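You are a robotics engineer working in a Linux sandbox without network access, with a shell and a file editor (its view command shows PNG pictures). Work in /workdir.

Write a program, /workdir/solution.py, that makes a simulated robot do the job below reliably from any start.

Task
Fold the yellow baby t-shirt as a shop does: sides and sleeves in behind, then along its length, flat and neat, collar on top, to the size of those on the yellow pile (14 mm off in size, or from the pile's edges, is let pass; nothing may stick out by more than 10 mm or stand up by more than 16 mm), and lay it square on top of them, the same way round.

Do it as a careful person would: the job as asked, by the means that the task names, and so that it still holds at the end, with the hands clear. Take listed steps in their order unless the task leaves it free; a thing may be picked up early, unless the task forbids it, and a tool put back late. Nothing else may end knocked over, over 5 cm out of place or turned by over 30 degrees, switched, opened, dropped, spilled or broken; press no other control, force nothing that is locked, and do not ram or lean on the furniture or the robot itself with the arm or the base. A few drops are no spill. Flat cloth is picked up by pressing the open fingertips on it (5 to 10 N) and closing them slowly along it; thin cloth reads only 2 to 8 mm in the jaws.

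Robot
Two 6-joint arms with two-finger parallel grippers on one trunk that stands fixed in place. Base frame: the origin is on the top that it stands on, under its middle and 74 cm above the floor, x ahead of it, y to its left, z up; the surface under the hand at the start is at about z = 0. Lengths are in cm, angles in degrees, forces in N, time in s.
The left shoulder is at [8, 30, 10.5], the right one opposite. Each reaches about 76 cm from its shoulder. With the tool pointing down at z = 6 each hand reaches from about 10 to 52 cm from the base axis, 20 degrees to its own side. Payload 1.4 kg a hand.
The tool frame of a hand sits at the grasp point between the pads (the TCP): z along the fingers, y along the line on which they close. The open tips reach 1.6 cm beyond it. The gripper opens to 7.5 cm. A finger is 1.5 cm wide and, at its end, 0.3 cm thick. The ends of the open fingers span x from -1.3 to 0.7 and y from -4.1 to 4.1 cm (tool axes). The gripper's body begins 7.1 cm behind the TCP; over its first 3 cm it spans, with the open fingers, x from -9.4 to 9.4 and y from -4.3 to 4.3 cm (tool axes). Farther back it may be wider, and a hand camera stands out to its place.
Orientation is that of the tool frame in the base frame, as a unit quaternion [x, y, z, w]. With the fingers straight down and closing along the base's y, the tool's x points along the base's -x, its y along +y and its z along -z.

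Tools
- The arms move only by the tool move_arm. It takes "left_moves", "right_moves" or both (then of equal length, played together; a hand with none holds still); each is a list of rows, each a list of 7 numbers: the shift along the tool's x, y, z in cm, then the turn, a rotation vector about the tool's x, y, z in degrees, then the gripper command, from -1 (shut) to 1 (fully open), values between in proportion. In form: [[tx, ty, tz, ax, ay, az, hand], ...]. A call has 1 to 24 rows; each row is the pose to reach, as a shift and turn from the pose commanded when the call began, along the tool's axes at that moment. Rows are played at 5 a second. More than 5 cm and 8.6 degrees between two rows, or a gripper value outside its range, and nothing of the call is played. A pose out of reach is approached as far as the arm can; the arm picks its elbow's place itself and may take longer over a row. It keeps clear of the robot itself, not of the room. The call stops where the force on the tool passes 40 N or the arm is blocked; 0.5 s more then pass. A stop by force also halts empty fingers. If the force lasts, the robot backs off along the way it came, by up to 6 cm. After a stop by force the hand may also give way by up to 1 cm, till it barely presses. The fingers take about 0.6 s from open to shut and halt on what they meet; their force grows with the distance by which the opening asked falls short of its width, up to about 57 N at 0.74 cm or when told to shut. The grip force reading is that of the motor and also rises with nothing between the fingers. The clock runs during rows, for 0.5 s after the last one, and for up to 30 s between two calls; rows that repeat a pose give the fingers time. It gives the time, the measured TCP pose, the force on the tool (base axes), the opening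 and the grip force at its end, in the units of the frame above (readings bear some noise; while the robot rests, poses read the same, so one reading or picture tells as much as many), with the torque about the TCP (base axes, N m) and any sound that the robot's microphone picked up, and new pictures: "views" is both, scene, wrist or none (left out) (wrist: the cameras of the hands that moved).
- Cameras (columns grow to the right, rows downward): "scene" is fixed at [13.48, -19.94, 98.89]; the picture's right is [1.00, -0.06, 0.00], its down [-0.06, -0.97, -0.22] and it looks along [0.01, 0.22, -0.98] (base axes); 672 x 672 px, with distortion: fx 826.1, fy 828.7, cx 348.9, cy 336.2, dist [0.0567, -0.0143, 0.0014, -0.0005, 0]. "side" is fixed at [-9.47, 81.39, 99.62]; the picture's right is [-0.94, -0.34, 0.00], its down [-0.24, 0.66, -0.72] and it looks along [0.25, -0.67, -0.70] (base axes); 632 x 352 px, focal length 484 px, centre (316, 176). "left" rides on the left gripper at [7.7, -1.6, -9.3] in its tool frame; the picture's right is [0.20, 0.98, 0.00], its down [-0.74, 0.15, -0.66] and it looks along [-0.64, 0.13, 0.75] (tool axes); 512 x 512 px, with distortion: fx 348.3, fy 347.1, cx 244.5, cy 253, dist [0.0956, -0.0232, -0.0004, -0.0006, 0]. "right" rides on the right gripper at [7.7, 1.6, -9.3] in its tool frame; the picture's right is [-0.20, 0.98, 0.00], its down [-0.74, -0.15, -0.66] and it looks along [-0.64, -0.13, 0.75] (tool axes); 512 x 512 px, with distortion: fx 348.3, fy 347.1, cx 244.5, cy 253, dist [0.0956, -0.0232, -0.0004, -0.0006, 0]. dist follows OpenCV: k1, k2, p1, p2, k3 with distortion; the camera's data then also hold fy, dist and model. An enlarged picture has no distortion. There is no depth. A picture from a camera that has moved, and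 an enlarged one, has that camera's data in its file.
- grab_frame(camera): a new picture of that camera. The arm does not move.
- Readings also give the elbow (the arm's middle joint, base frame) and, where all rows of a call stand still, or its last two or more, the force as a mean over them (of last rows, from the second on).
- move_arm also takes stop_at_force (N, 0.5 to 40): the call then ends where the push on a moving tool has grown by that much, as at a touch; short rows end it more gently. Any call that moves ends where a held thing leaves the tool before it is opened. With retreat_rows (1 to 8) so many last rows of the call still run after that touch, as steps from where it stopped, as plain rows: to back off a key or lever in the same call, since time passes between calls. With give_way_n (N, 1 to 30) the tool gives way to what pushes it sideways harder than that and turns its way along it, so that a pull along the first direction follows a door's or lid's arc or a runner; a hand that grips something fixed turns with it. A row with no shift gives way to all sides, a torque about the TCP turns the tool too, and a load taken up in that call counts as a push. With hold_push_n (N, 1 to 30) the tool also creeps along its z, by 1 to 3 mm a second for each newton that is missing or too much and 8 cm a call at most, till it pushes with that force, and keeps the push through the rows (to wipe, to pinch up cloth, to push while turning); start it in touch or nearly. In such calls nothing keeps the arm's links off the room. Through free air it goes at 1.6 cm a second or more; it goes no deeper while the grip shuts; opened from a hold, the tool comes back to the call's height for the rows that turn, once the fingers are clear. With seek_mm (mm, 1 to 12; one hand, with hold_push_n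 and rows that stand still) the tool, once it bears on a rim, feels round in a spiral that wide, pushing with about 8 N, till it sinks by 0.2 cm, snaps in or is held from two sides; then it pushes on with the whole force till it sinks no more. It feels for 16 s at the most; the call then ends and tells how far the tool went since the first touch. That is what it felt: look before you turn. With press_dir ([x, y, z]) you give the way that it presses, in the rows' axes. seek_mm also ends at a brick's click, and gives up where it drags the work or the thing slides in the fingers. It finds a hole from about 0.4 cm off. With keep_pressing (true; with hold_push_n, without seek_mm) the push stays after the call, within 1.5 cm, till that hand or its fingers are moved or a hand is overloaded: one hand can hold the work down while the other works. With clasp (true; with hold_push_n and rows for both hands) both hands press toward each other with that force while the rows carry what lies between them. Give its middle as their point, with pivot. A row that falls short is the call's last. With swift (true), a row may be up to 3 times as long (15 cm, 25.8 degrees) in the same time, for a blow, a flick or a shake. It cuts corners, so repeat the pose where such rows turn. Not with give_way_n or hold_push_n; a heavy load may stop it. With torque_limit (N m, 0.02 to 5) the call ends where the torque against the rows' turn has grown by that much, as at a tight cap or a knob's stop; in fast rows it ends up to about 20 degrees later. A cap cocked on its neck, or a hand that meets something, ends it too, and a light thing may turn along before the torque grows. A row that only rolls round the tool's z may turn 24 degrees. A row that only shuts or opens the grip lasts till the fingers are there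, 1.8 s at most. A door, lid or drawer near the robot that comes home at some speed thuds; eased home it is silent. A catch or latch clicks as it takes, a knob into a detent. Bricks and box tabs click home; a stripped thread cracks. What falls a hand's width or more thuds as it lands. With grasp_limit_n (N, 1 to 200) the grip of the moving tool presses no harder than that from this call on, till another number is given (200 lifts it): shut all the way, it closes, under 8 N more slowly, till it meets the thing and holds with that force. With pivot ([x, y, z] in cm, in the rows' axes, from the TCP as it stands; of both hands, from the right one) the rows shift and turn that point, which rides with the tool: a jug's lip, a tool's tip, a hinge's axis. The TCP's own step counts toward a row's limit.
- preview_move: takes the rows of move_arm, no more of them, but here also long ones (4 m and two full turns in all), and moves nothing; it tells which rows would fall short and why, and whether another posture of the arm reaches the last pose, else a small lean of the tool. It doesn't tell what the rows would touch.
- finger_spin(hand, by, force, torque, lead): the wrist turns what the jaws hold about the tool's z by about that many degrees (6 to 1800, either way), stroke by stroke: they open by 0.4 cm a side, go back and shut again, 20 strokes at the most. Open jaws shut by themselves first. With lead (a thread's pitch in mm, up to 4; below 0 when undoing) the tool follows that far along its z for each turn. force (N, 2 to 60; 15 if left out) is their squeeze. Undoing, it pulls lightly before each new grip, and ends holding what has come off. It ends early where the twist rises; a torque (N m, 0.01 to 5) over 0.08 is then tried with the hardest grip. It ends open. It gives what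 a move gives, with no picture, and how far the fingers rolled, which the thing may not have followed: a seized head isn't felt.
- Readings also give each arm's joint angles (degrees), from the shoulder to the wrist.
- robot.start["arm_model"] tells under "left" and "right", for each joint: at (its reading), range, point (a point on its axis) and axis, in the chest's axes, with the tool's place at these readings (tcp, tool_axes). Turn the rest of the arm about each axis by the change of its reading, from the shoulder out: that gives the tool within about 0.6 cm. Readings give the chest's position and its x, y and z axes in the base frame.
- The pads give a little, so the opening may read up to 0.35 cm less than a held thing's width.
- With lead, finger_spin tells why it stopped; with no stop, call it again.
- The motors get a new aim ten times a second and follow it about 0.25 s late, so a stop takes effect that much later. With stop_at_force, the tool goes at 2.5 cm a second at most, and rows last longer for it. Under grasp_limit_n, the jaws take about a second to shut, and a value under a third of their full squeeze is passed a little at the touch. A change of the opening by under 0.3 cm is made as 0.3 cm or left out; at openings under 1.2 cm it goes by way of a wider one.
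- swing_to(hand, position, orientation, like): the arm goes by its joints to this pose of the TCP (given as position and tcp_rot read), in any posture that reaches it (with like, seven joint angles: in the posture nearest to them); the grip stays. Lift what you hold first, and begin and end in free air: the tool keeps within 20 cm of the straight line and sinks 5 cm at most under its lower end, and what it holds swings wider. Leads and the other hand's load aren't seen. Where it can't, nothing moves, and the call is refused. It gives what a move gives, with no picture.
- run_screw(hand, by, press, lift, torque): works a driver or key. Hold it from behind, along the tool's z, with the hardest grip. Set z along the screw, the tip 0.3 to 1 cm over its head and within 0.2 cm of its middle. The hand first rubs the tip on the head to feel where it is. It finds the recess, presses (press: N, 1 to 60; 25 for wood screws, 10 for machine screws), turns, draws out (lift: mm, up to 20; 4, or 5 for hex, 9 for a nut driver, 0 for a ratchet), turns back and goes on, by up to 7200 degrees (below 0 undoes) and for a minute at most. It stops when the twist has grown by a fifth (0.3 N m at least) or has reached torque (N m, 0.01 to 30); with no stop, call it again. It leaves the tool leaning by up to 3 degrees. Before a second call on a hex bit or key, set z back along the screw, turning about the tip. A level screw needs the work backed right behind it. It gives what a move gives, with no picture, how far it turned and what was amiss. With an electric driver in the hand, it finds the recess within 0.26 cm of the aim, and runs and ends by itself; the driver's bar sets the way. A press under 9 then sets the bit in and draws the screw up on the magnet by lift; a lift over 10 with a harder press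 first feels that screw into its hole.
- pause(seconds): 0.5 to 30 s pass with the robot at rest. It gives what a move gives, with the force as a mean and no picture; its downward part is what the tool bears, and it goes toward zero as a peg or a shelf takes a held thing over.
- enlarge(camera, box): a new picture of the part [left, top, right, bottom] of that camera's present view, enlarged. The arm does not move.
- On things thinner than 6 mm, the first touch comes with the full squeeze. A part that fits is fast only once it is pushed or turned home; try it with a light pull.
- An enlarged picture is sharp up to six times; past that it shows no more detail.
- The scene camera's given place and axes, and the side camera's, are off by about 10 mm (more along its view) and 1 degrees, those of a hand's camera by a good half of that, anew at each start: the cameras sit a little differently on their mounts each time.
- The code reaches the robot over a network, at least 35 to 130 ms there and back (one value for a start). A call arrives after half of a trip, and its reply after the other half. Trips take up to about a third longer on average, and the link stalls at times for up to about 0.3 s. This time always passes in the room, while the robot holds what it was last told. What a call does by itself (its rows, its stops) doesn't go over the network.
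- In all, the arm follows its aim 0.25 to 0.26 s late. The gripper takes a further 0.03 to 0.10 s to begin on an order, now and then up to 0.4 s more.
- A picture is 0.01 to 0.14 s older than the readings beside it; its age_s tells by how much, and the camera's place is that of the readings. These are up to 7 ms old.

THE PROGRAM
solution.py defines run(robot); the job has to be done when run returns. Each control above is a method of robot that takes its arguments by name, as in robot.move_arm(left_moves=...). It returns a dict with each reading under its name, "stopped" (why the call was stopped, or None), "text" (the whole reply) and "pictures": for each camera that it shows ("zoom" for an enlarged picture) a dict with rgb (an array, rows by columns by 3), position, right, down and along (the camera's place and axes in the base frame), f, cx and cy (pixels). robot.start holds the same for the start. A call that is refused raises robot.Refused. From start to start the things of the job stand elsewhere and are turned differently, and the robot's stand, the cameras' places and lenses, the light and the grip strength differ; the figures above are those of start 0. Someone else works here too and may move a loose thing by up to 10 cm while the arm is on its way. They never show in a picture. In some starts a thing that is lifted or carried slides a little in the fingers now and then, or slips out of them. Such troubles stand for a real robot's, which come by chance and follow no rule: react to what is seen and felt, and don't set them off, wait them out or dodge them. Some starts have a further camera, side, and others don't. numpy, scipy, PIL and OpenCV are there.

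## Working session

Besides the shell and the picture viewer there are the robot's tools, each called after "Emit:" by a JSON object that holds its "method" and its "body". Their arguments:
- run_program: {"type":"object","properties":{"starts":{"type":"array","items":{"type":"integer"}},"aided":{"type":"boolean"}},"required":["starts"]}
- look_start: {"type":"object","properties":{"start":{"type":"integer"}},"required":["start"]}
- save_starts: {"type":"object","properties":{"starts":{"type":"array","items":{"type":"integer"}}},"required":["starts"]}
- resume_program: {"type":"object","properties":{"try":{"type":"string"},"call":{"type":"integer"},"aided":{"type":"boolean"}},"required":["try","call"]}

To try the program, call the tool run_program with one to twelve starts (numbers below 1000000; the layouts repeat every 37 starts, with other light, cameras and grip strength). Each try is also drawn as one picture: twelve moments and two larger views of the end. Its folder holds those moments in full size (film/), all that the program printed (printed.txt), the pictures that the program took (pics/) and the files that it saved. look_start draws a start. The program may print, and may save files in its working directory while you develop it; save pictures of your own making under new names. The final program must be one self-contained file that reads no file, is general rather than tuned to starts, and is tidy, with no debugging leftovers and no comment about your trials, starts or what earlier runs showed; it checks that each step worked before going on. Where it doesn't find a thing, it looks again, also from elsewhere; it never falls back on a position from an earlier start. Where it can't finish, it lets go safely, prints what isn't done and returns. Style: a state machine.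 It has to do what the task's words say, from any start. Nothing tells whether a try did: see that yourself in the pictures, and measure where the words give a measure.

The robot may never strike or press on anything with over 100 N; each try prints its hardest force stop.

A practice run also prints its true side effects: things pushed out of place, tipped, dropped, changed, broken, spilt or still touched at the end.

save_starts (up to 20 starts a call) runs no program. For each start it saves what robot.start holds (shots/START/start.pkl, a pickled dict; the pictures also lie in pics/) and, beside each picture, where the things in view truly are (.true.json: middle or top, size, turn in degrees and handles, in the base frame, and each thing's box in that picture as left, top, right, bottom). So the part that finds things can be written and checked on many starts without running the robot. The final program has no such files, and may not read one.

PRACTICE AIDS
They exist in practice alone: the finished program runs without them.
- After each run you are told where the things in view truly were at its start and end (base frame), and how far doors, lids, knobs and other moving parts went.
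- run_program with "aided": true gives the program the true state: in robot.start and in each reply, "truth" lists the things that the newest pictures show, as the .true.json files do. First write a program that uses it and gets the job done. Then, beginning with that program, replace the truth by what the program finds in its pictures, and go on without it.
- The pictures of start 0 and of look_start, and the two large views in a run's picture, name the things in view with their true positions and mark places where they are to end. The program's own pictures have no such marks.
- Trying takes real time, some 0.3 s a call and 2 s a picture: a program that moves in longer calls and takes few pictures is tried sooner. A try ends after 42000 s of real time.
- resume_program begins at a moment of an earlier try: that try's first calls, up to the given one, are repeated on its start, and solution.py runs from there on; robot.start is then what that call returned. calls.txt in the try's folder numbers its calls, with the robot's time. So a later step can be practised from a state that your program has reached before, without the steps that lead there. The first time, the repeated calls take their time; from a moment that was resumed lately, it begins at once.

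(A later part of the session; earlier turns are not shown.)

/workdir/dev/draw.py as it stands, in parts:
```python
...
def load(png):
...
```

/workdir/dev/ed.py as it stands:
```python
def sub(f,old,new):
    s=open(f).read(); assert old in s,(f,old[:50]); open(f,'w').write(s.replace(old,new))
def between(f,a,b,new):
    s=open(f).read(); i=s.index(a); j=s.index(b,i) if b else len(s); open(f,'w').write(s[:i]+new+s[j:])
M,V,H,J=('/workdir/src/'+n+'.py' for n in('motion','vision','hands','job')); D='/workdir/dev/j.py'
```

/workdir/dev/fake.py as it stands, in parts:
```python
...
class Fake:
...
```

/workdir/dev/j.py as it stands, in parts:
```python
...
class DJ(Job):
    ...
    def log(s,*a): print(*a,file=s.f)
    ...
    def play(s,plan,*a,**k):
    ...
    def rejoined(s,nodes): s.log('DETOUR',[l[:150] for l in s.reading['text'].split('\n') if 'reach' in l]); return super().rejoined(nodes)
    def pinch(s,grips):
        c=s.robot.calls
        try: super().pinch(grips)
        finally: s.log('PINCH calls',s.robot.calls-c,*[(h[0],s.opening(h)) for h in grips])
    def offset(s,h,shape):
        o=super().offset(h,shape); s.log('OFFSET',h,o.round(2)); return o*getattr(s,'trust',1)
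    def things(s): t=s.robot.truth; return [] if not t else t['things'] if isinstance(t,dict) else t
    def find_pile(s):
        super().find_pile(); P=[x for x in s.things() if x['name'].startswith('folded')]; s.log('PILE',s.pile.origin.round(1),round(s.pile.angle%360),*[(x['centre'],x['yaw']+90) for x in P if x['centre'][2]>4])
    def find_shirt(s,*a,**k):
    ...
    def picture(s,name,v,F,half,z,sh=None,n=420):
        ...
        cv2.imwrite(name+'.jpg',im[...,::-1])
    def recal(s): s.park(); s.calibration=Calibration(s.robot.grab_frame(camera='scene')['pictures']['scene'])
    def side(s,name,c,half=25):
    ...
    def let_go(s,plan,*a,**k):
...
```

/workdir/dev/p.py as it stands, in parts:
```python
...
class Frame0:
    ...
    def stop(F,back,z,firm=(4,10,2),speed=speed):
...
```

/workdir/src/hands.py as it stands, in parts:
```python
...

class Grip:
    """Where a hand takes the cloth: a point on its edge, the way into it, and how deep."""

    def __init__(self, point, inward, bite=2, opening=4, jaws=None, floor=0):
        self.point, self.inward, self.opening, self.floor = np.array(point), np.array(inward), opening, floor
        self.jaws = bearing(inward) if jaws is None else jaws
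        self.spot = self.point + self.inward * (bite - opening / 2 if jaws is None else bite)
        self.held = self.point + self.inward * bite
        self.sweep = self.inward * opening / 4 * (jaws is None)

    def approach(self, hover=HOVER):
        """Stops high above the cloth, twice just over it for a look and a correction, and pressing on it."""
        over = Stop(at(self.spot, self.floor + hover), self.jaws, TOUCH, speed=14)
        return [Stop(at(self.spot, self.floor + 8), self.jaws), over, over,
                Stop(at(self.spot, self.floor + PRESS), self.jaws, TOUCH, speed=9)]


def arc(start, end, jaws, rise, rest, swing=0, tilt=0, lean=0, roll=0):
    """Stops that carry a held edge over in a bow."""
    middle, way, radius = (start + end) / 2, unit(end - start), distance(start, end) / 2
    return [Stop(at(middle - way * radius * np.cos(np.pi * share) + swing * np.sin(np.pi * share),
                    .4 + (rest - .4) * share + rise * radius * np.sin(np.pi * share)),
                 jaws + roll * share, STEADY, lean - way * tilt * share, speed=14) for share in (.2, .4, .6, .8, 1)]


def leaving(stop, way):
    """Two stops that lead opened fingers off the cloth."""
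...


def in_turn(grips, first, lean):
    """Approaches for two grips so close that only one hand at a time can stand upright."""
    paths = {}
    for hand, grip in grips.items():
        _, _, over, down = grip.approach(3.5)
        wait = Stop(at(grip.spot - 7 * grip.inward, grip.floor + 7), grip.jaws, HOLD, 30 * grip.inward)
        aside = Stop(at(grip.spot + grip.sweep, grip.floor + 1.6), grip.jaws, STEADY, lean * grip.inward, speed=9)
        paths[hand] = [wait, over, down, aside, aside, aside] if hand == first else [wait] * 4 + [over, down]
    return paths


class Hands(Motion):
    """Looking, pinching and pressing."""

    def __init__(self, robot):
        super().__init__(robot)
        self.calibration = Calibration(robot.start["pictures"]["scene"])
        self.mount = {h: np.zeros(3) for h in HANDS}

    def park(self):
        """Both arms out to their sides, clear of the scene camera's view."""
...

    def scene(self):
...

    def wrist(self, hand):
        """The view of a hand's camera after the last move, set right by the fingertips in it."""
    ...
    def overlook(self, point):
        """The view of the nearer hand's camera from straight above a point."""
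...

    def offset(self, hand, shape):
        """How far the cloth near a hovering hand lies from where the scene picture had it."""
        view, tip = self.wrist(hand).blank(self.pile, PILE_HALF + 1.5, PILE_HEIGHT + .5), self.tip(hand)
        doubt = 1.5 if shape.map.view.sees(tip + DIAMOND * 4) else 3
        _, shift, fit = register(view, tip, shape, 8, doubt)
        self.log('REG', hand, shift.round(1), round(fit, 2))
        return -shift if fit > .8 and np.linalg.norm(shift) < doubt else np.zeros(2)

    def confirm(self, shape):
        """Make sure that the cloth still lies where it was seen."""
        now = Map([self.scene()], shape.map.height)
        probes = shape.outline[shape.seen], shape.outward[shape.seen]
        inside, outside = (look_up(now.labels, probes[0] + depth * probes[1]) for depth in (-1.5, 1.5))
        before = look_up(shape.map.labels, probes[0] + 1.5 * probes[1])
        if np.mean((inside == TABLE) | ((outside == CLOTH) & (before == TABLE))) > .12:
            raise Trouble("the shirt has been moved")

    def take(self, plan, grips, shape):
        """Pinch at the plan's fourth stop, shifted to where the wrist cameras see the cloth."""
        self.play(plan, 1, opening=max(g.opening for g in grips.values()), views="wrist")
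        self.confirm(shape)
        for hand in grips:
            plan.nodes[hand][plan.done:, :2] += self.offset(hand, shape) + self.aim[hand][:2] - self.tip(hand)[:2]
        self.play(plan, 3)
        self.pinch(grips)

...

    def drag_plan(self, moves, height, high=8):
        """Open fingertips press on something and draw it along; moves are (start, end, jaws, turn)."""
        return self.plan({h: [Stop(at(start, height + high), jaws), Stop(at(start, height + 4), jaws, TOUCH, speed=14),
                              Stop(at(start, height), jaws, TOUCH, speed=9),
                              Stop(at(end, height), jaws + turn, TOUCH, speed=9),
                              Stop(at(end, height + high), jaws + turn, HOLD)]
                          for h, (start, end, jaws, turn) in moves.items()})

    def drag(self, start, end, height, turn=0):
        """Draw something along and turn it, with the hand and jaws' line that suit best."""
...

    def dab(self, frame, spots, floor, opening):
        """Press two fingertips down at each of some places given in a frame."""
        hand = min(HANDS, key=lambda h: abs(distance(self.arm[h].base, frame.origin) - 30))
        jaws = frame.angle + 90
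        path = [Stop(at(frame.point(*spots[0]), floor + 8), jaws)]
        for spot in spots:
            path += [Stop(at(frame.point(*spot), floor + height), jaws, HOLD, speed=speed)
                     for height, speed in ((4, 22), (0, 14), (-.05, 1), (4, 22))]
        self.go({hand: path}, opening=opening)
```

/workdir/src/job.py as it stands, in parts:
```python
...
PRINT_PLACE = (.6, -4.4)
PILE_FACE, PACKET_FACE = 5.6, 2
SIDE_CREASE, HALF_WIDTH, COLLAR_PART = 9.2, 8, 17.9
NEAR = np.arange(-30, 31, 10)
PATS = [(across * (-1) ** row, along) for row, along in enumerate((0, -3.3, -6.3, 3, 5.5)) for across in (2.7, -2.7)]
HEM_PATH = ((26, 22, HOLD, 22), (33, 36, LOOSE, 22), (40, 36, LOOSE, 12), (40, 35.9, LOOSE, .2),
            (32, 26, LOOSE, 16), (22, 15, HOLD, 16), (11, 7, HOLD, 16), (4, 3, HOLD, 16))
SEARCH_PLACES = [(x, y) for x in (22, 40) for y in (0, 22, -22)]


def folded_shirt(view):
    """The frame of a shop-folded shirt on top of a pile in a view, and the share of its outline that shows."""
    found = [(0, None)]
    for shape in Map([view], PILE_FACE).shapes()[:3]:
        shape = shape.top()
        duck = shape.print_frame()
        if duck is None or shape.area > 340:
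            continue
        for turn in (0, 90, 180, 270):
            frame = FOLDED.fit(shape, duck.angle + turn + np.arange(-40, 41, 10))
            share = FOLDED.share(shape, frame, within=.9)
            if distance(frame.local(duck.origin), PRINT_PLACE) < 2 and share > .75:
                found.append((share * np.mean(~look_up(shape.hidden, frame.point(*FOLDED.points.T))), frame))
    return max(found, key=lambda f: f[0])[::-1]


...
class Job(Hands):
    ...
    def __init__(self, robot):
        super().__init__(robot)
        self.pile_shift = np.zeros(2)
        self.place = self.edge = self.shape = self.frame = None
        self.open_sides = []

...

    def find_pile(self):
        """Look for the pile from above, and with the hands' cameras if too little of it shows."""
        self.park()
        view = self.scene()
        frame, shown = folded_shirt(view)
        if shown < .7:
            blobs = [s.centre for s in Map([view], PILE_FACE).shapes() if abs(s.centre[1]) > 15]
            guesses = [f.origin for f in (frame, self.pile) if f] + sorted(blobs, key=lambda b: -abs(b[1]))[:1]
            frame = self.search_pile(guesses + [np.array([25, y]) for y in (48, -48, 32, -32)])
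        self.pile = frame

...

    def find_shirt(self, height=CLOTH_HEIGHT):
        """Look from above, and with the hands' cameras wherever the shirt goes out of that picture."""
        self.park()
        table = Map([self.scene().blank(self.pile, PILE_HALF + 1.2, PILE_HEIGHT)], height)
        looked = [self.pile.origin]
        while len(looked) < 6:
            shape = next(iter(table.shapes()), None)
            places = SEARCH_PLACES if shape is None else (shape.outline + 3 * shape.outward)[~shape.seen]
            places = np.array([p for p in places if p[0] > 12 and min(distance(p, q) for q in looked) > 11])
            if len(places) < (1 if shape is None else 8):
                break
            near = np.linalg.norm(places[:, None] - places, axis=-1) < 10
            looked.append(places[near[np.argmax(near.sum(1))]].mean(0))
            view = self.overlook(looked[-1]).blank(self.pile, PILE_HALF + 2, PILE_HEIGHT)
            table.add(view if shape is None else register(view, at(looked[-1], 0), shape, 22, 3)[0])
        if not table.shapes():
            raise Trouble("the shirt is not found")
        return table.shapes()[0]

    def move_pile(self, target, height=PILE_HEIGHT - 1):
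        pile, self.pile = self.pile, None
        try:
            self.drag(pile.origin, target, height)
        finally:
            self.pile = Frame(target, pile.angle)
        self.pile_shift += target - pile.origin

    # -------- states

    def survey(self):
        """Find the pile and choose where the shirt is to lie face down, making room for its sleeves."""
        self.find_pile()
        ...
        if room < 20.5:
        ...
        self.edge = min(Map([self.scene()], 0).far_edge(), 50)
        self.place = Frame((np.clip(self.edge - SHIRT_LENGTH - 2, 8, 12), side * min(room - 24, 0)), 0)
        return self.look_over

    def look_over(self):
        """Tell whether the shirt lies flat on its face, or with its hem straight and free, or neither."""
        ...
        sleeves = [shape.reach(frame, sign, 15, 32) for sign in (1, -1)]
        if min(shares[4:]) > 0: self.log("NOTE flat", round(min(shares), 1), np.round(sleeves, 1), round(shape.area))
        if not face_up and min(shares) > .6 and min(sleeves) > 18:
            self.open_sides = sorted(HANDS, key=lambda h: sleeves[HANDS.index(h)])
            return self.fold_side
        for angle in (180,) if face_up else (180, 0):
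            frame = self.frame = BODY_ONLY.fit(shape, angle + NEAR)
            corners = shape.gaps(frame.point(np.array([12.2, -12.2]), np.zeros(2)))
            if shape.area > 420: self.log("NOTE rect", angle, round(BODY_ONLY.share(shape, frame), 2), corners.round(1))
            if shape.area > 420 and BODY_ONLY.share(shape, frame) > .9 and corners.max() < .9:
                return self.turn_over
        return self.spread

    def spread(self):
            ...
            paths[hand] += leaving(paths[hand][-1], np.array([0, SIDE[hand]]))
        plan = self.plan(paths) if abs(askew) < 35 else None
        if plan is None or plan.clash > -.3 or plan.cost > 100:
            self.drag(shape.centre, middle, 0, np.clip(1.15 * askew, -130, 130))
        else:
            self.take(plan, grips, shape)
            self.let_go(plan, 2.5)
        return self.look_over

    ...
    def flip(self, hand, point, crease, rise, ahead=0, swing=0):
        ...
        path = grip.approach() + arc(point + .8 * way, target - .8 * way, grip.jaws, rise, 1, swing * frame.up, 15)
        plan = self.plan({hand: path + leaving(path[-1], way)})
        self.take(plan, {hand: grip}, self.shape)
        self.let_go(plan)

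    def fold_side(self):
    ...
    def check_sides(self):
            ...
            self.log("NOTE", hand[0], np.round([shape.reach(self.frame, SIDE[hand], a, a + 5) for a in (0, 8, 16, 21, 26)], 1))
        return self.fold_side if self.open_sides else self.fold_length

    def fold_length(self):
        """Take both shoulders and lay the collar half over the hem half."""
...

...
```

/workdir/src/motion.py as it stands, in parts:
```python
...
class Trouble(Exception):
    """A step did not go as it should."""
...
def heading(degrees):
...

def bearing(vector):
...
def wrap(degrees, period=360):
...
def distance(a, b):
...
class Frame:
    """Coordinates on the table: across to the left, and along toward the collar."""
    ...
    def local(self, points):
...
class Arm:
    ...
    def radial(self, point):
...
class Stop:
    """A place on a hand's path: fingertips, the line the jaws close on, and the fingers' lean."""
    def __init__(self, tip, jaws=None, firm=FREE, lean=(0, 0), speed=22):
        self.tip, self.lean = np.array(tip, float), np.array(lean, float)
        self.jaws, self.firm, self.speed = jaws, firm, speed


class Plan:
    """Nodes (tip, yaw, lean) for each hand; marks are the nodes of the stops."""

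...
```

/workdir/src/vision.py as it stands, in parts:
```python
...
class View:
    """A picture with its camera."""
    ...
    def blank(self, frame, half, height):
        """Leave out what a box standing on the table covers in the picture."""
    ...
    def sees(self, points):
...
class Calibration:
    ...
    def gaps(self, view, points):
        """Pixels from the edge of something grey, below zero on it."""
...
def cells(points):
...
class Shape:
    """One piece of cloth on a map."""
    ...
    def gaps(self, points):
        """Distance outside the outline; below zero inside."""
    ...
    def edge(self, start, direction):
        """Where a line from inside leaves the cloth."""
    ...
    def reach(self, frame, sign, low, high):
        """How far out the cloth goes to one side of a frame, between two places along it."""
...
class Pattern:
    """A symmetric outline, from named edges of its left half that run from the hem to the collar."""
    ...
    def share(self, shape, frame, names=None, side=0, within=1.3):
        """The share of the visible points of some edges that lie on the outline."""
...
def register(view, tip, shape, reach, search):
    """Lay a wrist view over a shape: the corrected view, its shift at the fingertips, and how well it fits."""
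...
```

View /workdir/runs/085_start20/pics/000_scene.png

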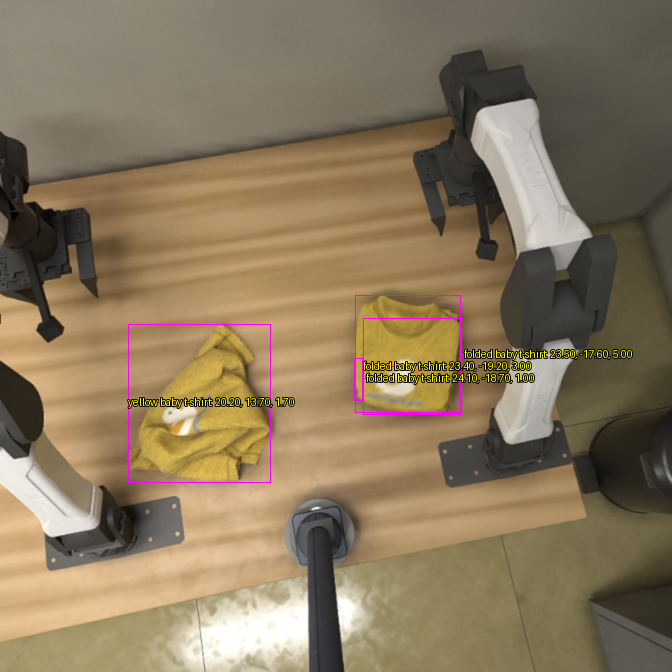

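```bash
cd /workdir && cp -r src tmp/src_ctx9 && PYTHONPATH=dev python3 - <<'E'
from ed import *
# ---- hands
between(H,'class Grip:','def arc(','''class Grip:
    """Where a hand takes the cloth: a point on its edge, the way into it, and how deep."""

    def __init__(self, point, inward, bite=2, opening=4, floor=0):
        self.point, self.inward, self.opening, self.floor = np.array(point), np.array(inward), opening, floor
        self.jaws, self.sweep = bearing(inward), self.inward * opening / 4
        self.held = self.point + self.inward * bite
        self.shut = self.held - self.sweep

    def approach(self, hover=HOVER):
        """Stops high above the cloth, twice just over it for a look and a correction, and pressing on it."""
        over = Stop(at(self.shut, self.floor + hover), self.jaws, TOUCH, speed=14)
        return [Stop(at(self.shut, self.floor + 8), self.jaws), over, over,
                Stop(at(self.shut, self.floor + PRESS), self.jaws, TOUCH, speed=6)]


''')
between(H,'def in_turn(','class Hands(','''def side_grips(shape, frame, along, bite, opening):
    """Grips on both side edges, turned a little so that the wrists keep clear of each other."""
    return {h: Grip(shape.edge(frame.point(0, along), frame.side(h) * frame.left),
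                    heading(bearing(-frame.side(h) * frame.left) + 12 * SIDE[h]), bite, opening) for h in HANDS}


''')
between(H,'    def offset(','    def confirm(','''    def offset(self, hand, shape):
        """How far the cloth near a hovering hand lies from where the scene picture had it."""
        view, tip = self.wrist(hand).blank(self.pile, PILE_HALF + 1.5, PILE_HEIGHT + .5), self.tip(hand)
        doubt = 2 if shape.map.view.sees(tip + DIAMOND * 4) else 3
        _, shift, fit = register(view, tip, shape, 8, doubt)
        self.log('REG', hand, shift.round(1), round(fit, 2))
        return -shift if fit > .8 and np.linalg.norm(shift) < doubt else np.zeros(2)

''')
between(H,'    def take(','    def pinch(','''    def plan_grips(self, paths, grips, pressing):
        """Plan with the hands where their jaws will shut, then set them back by the sweep until they press."""
        plan = self.plan(paths)
        for hand, grip in grips.items():
            plan.nodes[hand][1:plan.marks[pressing] + 1, :2] -= grip.sweep
        return plan

    def take(self, paths, grips, shape, thin=True):
        """Pinch at the paths' fourth stop and return the rest; thin cloth is first checked with the wrist cameras."""
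        self.play(self.plan_grips(paths, grips, 3), 1, opening=max(g.opening for g in grips.values()),
                  views="wrist" if thin else "none")
        self.confirm(shape)
        shifts = {h: at(self.offset(h, shape) + self.aim[h][:2] - self.tip(h)[:2], 0) if thin else 0 for h in grips}
        plan = self.plan_grips({h: [stop.shifted(shifts[h]) for stop in paths[h][2:]] for h in grips}, grips, 1)
        self.play(plan, 1)
        self.pinch(grips)
        return plan

''')
between(H,'    def drag_plan(','    def dab(','''    def drag(self, way, height, turn=0):
        """Press open fingertips on something and draw it along, with the hand and jaws' line that suit best."""
        plans, start, shares = [], way[0], np.linspace(0, 1, len(way))
        for hand in (h for h in HANDS if distance(self.arm[h].base, start) < 55):
            for jaws in self.arm[hand].radial(np.mean(way, 0)) - turn / 2 + np.array([90, 45, 0, -45]):
                plans.append(self.plan({hand: [
                    Stop(at(start, height + 8), jaws), Stop(at(start, height + 4), jaws, TOUCH, speed=14),
                    *(Stop(at(point, height), jaws + turn * share, TOUCH, speed=8) for point, share in zip(way, shares)),
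                    Stop(at(way[-1], height + 8), jaws + turn, HOLD)]}))
        if not plans:
            raise Trouble("something lies out of reach")
        self.play(min(plans, key=lambda plan: plan.cost), opening=WIDE)

''')
between(H,'    def dab(',None,'''    def dab(self, frame, spots, floor, opening):
        """Press two fingertips down at each of some places given in a frame."""
        middle = frame.point(*np.mean(spots, 0))
        hand, jaws = min(HANDS, key=lambda h: abs(distance(self.arm[h].base, middle) - 30)), frame.angle + 90
        path = [Stop(at(frame.point(*spots[0]), floor + 8), jaws)]
        for spot in spots:
            path += [Stop(at(frame.point(*spot), floor + height), jaws, HOLD, speed=speed)
                     for height, speed in ((4.5, 22), (0, 10), (-.05, 1), (4.5, 22))]
        self.go({hand: path}, opening=opening)
''')
sub(M,'''        self.jaws, self.firm, self.speed = jaws, firm, speed
''','''        self.jaws, self.firm, self.speed = jaws, firm, speed

    def shifted(self, by):
        return Stop(self.tip + by, self.jaws, self.firm, self.lean, self.speed)
''')
# ---- job
between(J,'HEM_PATH =','SEARCH_PLACES','''HEM_PATH = ((26, 22, HOLD, 16), (34, 37, LOOSE, 16), (34, 36.9, LOOSE, .2), (42, 37, LOOSE, 8), (42, 36.9, LOOSE, .1),
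            (32, 29.5, LOOSE, 8), (21, 19, HOLD, 8), (11, 9, HOLD, 12), (4, 3.2, HOLD, 12))
SIDE_PATS = [(6.8, along) for along in (17, 22, 27)] + [(0, 27), (0, 23)] + [(-6.8, along) for along in (27, 22, 17)]
STATION, BESIDE_PILE = np.array([28, 22]), np.array([30, -5])
''')
sub(J,'16.9','16.9') if False else None
sub(J,'9.2, 8, 17.9','9.2, 8, 17.4')
sub(J,'PILE_FACE, PACKET_FACE = 5.6, 2','PACKET_HEIGHT = 2')
sub(J,'''def folded_shirt(view):
    """The frame of a shop-folded shirt on top of a pile in a view, and the share of its outline that shows."""
    found = [(0, None)]
    for shape in Map([view], PILE_FACE).shapes()[:3]:''','''def folded_shirt(shapes):
    """The frame of a shop-folded shirt on top of a pile, and the share of its outline that shows."""
    found = [(0, None)]
    for shape in shapes[:3]:''')
sub(J,'''        self.pile_shift = np.zeros(2)
        self.place =''','''        self.home = self.place =''')
between(J,'    def find_pile(self):','    def find_shirt(','''    def find_pile(self, just_moved=False):
        """Look for the pile from above, and with the hands' cameras if too little of it shows."""
        self.park()
        shapes = Map([self.scene()], self.pile_top - .4).shapes()
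        frame, shown = folded_shirt(shapes)
        if shown < .7:
            blobs = [s.centre for s in shapes if abs(s.centre[1]) > 15]
            guesses = [f.origin for f in (frame, self.pile) if f] + sorted(blobs, key=lambda b: -abs(b[1]))[:1]
            frame = self.search_pile(guesses + [np.array([25, y]) for y in (48, -48, 32, -32)])
        if self.home is None:
            self.home = frame
        elif not just_moved and distance(frame.origin, self.pile.origin) > 3:
            self.home = Frame(self.home.origin + frame.origin - self.pile.origin,
                              self.home.angle + frame.angle - self.pile.angle)
        self.pile = frame

    def search_pile(self, guesses):
        for point in guesses:
            for _ in range(3):
                shapes = Map([self.overlook(point)], self.pile_top - .4).shapes()
                frame, _ = folded_shirt(shapes)
                near = [s.centre for s in shapes if distance(s.centre, point) < 20]
                if frame and distance(frame.origin, point) < 3.5:
                    return frame
                if not near:
                    break
                point = frame.origin if frame else near[0]
        raise Trouble("the pile is not found")

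''')
between(J,'    def move_pile(','    # -------- states','''    def move_pile(self, target, turn=0):
        """Slide the whole pile, by a way that keeps clear of the arms' feet, and look where it has got to."""
        pile, self.pile = self.pile, None
        inner, outer = sorted((pile.origin, target), key=lambda point: point[0])
        corner = [np.array([outer[0], inner[1]])] if inner[0] < 23 < outer[0] and abs(inner[1]) > 35 else []
        try:
            self.drag([pile.origin, *corner, target], PILE_HEIGHT + (-1 if self.pile_top == PILE_HEIGHT else .1), turn)
        finally:
            self.pile = Frame(target, pile.angle)
        self.find_pile(just_moved=True)

''')
sub(J,'self.edge - SHIRT_LENGTH - 2, 8, 12)','self.edge - SHIRT_LENGTH - 2, 8, 10)')
sub(J,'''        plan = self.plan(paths) if abs(askew) < 35 else None
        if plan is None or plan.clash > -.3 or plan.cost > 100:
            self.drag(shape.centre, middle, 0, np.clip(1.15 * askew, -130, 130))
        else:
            self.take(plan, grips, shape)
            self.let_go(plan, 2.5)
''','''        plan = self.plan(paths) if abs(askew) < 35 else None
        if plan is None or plan.clash > -.3 or plan.cost > 100:
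            self.drag([shape.centre, middle], 0, np.clip(1.15 * askew, -130, 130))
        else:
            self.let_go(self.take(paths, grips, shape), 2.5)
''')
sub(J,'''        plan = self.plan(paths)
        self.take(plan, grips, shape)
        self.let_go(plan)
''','''        self.let_go(self.take(paths, grips, shape))
''')
sub(J,'''        for angle in (180,) if face_up else (180, 0):
            frame = self.frame = BODY_ONLY.fit(shape, angle + NEAR)
            corners = shape.gaps(frame.point(np.array([12.2, -12.2]), np.zeros(2)))
            if shape.area > 420: self.log("NOTE rect", angle, round(BODY_ONLY.share(shape, frame), 2), corners.round(1))
            if shape.area > 420 and BODY_ONLY.share(shape, frame) > .9 and corners.max() < .9:
                return self.turn_over
''','''        frame = self.frame = BODY_ONLY.fit(shape, 180 + NEAR)
        corners = shape.gaps(frame.point(np.array([12.2, -12.2]), np.zeros(2)))
        if shape.area > 420: self.log("NOTE rect", round(BODY_ONLY.share(shape, frame), 2), corners.round(1))
        if shape.area > 420 and BODY_ONLY.share(shape, frame) > .9 and corners.max() < 1.3:
            return self.turn_over
''')
sub(J,'if min(shares[4:]) > 0: self.log','if shape.area > 700: self.log')
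sub(J,'min(sleeves) > 18:','min(sleeves) > 17.8:')
sub(J,'''        plan = self.plan({hand: path + leaving(path[-1], way)})
        self.take(plan, {hand: grip}, self.shape)
        self.let_go(plan)
''','''        self.let_go(self.take({hand: path + leaving(path[-1], way)}, {hand: grip}, self.shape))
''')
sub(J,'''self.fold_side if self.open_sides else self.fold_length''','''self.fold_side if self.open_sides else self.press_sides''')
between(J,'    def fold_length(self):',None,'''    def press_sides(self):
        """Pat the side folds and the sleeves down, so that they keep their place."""
        self.dab(self.frame, SIDE_PATS, 0, 2.6)
        return self.fold_length

    def fold_length(self):
        """Take both shoulders and lay the collar half over the hem half."""
        shape = self.shape = self.find_shirt(.7)
        strip = STRIP.fit(shape, NEAR)
        top = strip.local(shape.outline)[:, 1].max()
        levels = top - np.arange(3, 6, .2)
        widths = np.array([[shape.reach(strip, sign, level - .2, level + .2) - shape.reach(strip, sign, top - 9, top - 7)
                            for sign in (1, -1)] for level in levels])
        along = levels[np.argmax(np.r_[widths[:-1].min(1) > -.8, True])] - .8
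        self.log("NOTE grip", round(top - along, 1))
        grips, paths = side_grips(shape, strip, along, 2.6, 4), {}
        for hand, grip in grips.items():
            inward = -SIDE[hand] * strip.left
            end = grip.shut - (2 * (along - top + COLLAR_PART) - .8) * strip.up
            paths[hand] = grip.approach(3.5) + [Stop(at(grip.shut, 1), grip.jaws, STEADY, 35 * inward, speed=9)]
            paths[hand] += arc(grip.shut, end, bearing(inward), .6, 2.2, lean=55 * inward, roll=-180 * SIDE[hand])
            paths[hand] += leaving(paths[hand][-1], -2 * inward)
        self.let_go(self.take(paths, grips, shape, thin=False))
        self.frame = strip.shifted(0, top - COLLAR_PART - PILE_HALF[1], 180)
        return self.press

    def find_packet(self):
        """The frame in the middle of the folded shirt, and its half sizes."""
        shape = self.shape = self.find_shirt(PACKET_HEIGHT - .5)
        frame = FOLDED.fit(shape, self.frame.angle + np.arange(-40, 41, 10))
        outline = frame.local(shape.outline)
        low, high = outline.min(0), outline.max(0)
        self.frame = frame.shifted(*(low + high) / 2)
        self.log("NOTE K", (high - low).round(1), round(self.frame.angle))
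        return self.frame, (high - low) / 2

    def press(self):
        """Pat the folds down."""
        packet, _ = self.find_packet()
        self.dab(packet, PATS, 0, WIDE)
        return self.turn_packet

    def turn_packet(self):
        """Slide the folded shirt to where both hands can take it, its collar toward the same end as the pile's."""
        packet, _ = self.find_packet()
        goal = Frame(BESIDE_PILE * [1, np.sign(self.home.origin[1])], self.pile.angle - wrap(self.pile.angle, 180))
        turn = wrap(goal.angle - packet.angle)
        if abs(turn) < 20 and distance(packet.origin, goal.origin) < 3:
            return self.fetch_pile
        turn = np.clip(1.1 * turn, -110, 110)
        self.drag([packet.origin, goal.origin], .2, turn)
        self.frame = Frame(goal.origin, packet.angle + turn)
        return self.turn_packet

    def fetch_pile(self):
        """Slide the pile to where both hands reach it."""
        self.find_pile()
        station = STATION * [1, np.sign(self.home.origin[1])]
        if distance(self.pile.origin, station) < 2.5:
            return self.stack
        self.move_pile(station)
        return self.fetch_pile

    def stack(self):
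        """Lift the folded shirt by both sides and lay it on the pile."""
        packet, _ = self.find_packet()
        pile, turn = self.pile, wrap(self.pile.angle - packet.angle)
        between = Frame((packet.origin + pile.origin) / 2, packet.angle + turn / 2)
        grips, paths = side_grips(self.shape, packet, 1, 2.8, 5), {}
        for hand, grip in grips.items():
            across, along = packet.local(grip.shut)
            paths[hand] = grip.approach(3.8) + [
                Stop(at(frame.point(across, along + ahead), height), grip.jaws + wrap(frame.angle - packet.angle), firm,
                     -np.sign(across) * lean * frame.left, speed)
                for frame, ahead, height, lean, firm, speed in (
                    (packet, 0, 3, 20, STEADY, 8), (packet, 0, 10, 35, HOLD, 12), (between, 1, 14, 35, LOOSE, 14),
                    (pile, 2, 14, 35, LOOSE, 12), (pile, 2, 12, 35, HOLD, 4), (pile, 0, PILE_HEIGHT + 1.6, 35, HOLD, 6))]
            paths[hand] += leaving(paths[hand][-1], 1.5 * np.sign(across) * pile.left)
        self.let_go(self.take(paths, grips, self.shape, thin=False), 3.5)
        self.pile_top = PILE_HEIGHT + PACKET_HEIGHT
        return self.check_stack

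    def check_stack(self):
        self.park()
        return self.smooth

    def smooth(self):
        """Pat down what the fingers have raised."""
        self.dab(self.pile, PATS, PILE_HEIGHT, WIDE)
        return self.put_back

    def put_back(self):
        """Slide the pile back to its place."""
        turn = wrap(self.home.angle - self.pile.angle)
        if distance(self.pile.origin, self.home.origin) < 2 and abs(turn) < 15:
            self.park()
            return None
        self.move_pile(self.home.origin, turn)
        return self.put_back
''')
sub(D,'def find_pile(s):\n        super().find_pile();','def find_pile(s,**k):\n        super().find_pile(**k);')
sub(D,'''    def recal(s)''','''    def stacked(s,name):
        s.park(); s.n+=1; s.picture(f'p{s.n:02d}',s.scene(),Frame(s.pile.origin,0),15,7.6)
        T=s.things(); x=[x for x in T if x['name'].startswith('yellow baby')]; P=[p for p in T if p['name'].startswith('folded') and p['centre'][2]>4]
        s.log('STACK',name,x,P)
    def check_stack(s): s.stacked('laid'); s.side(f's{s.n:02d}',at(s.pile.origin,5),14); return super().check_stack()
    def put_back(s):
        s.stacked('back'); s.side(f's{s.n:02d}',at(s.pile.origin,5),14); return super().put_back()
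    def recal(s)''')
E
cd tmp/dry; cat > ../t7.py <<'E'
import sys; sys.path.insert(0,'/workdir/dev')
from fake import *
def synth(pat,F,h=.4):
    m=Map([View(pickle.load(open('/workdir/shots/0/start.pkl','rb'))['pictures']['scene'])],h); m.labels[:]=TABLE; m.rgb[:]=(150,120,20)
    n=len(pat.points)//2; P=np.vstack([pat.points[:n],pat.points[n:][::-1]]); mask=np.zeros(GRID.shape[:2],np.uint8); cv2.fillPoly(mask,[cells(F.point(*P.T)).T[:,::-1].astype(np.int32)],1); return Shape(mask>0,m)
def last(n=1): return [l.strip()[5:40] for l in open('log.txt') if 'plan' in l][-n:]
def show(b,ix): return [[b.last.nodes[h][b.last.marks[i]][3:].round().astype(int).tolist() for i in ix] for h in b.last.nodes]
def T(name,f,ix=None):
    try: f(); print(name,last(),show(b,ix) if ix else '')
    except Trouble as e: print(name,e,last())
    b.park()
RECT=Pattern(('a',(0,-8.7),(8.1,-8.7)),('b',(8.1,-8.7),(8.1,8.7)),('c',(8.1,8.7),(0,8.7)))
b=DJ(Fake(28)); b.pile=b.home=Frame((26,33),170); b.edge=45; b.confirm=lambda s:None; b.offset=lambda h,s:0; b.find_pile=lambda **k:0
if __name__=='__main__':
  for x,y in((8,-3),(10,3)):
    F=b.place=Frame((x,y),0); b.park(); b.find_shirt=lambda *a:synth(FLAT,F); T('side',lambda:b.look_over()()); T('respread',b.spread,(1,))
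    b.frame=Frame((45,y),180); b.shape=synth(FLAT,b.frame); T('turn',b.turn_over,(1,-3))
    b.frame=F; b.find_shirt=lambda *a:synth(STRIP,F); T('pats',b.press_sides); T('length',b.fold_length,(1,2,5,-3))
  for s,base in((1,180),(-1,0)):
    for a in(-38,0,38):
      b.pile=Frame(STATION*[1,s],base+a); K=b.frame=Frame(BESIDE_PILE*[1,s],base); b.find_shirt=lambda *a:synth(RECT,K); b.pile_top=6; T(f'stack{s,a}',b.stack,(1,-3))
  for p in((16,50),(19,54),(34,40),(22,-32)):
      b.pile=Frame(p,180); T(f'fetch{p}',lambda:b.move_pile(STATION*[1,np.sign(p[1])]),(2,-2))
E
python3 ../t7.py
```

```text
side ['cost=4 clash=-2.4'] 
respread ['cost=6 clash=-1.2'] [[[17, 0, 0]], [[-31, 0, 0]]]
turn ['cost=21 clash=-1.0'] [[[-90, 0, 0], [-90, -6, -8]], [[90, 0, 8], [90, -30, 0]]]
pats ['cost=1 clash=-1.5'] 
length ['cost=19 clash=-0.8'] [[[12, 8, 0], [12, 0, -35], [-108, 0, -55], [-180, 0, -39]], [[-12, -8, 0], [-12, 0, 35], [108, 0, 55], [165, -8, 39]]]
side ['cost=7 clash=-1.2'] 
respread ['cost=21 clash=-0.8'] [[[17, -16, 0]], [[-31, 0, 0]]]
turn ['cost=20 clash=-1.1'] [[[-90, 0, 0], [-105, 2, 8]], [[90, 0, 8], [105, -14, 24]]]
pats ['cost=2 clash=-2.9'] 
length ['cost=23 clash=-0.8'] [[[12, 0, 0], [12, 0, -35], [-108, 0, -47], [-165, -8, -39]], [[-12, 8, 0], [-12, 0, 35], [108, 0, 55], [180, 0, 39]]]
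stack(1, -38) ['cost=21 clash=-0.7'] [[[15, 0, 0], [-26, -6, -28]], [[-9, -8, 0], [-35, 22, 28]]]
stack(1, 0) ['cost=13 clash=-0.7'] [[[15, 8, 0], [12, 8, -35]], [[-9, -8, 0], [-12, 0, 35]]]
stack(1, 38) ['cost=14 clash=-0.7'] [[[15, 8, 0], [50, 22, -28]], [[-9, -8, 0], [26, -14, 36]]]
stack(-1, -38) ['cost=14 clash=-1.2'] [[[9, 0, 0], [-26, -22, -44]], [[165, 0, 0], [115, 22, 12]]]
stack(-1, 0) ['cost=12 clash=-1.7'] [[[9, 0, 0], [12, 0, -35]], [[-15, -8, 8], [-12, 8, 35]]]
stack(-1, 38) ['cost=15 clash=-1.2'] [[[9, 0, 0], [50, 14, -28]], [[-15, -8, 8], [26, -6, 28]]]
fetch(16, 50) ['cost=0 clash=-2.5'] [[[76, 0, 0], [76, 0, 0]]]
fetch(19, 54) ['cost=0 clash=-2.4'] [[[80, 0, 0], [80, 0, 0]]]
fetch(34, 40) ['cost=0 clash=-1.8'] [[[47, 0, 0], [47, 0, 0]]]
fetch(22, -32) ['cost=0 clash=-1.4'] [[[54, 0, 0], [54, 0, 0]]]
```

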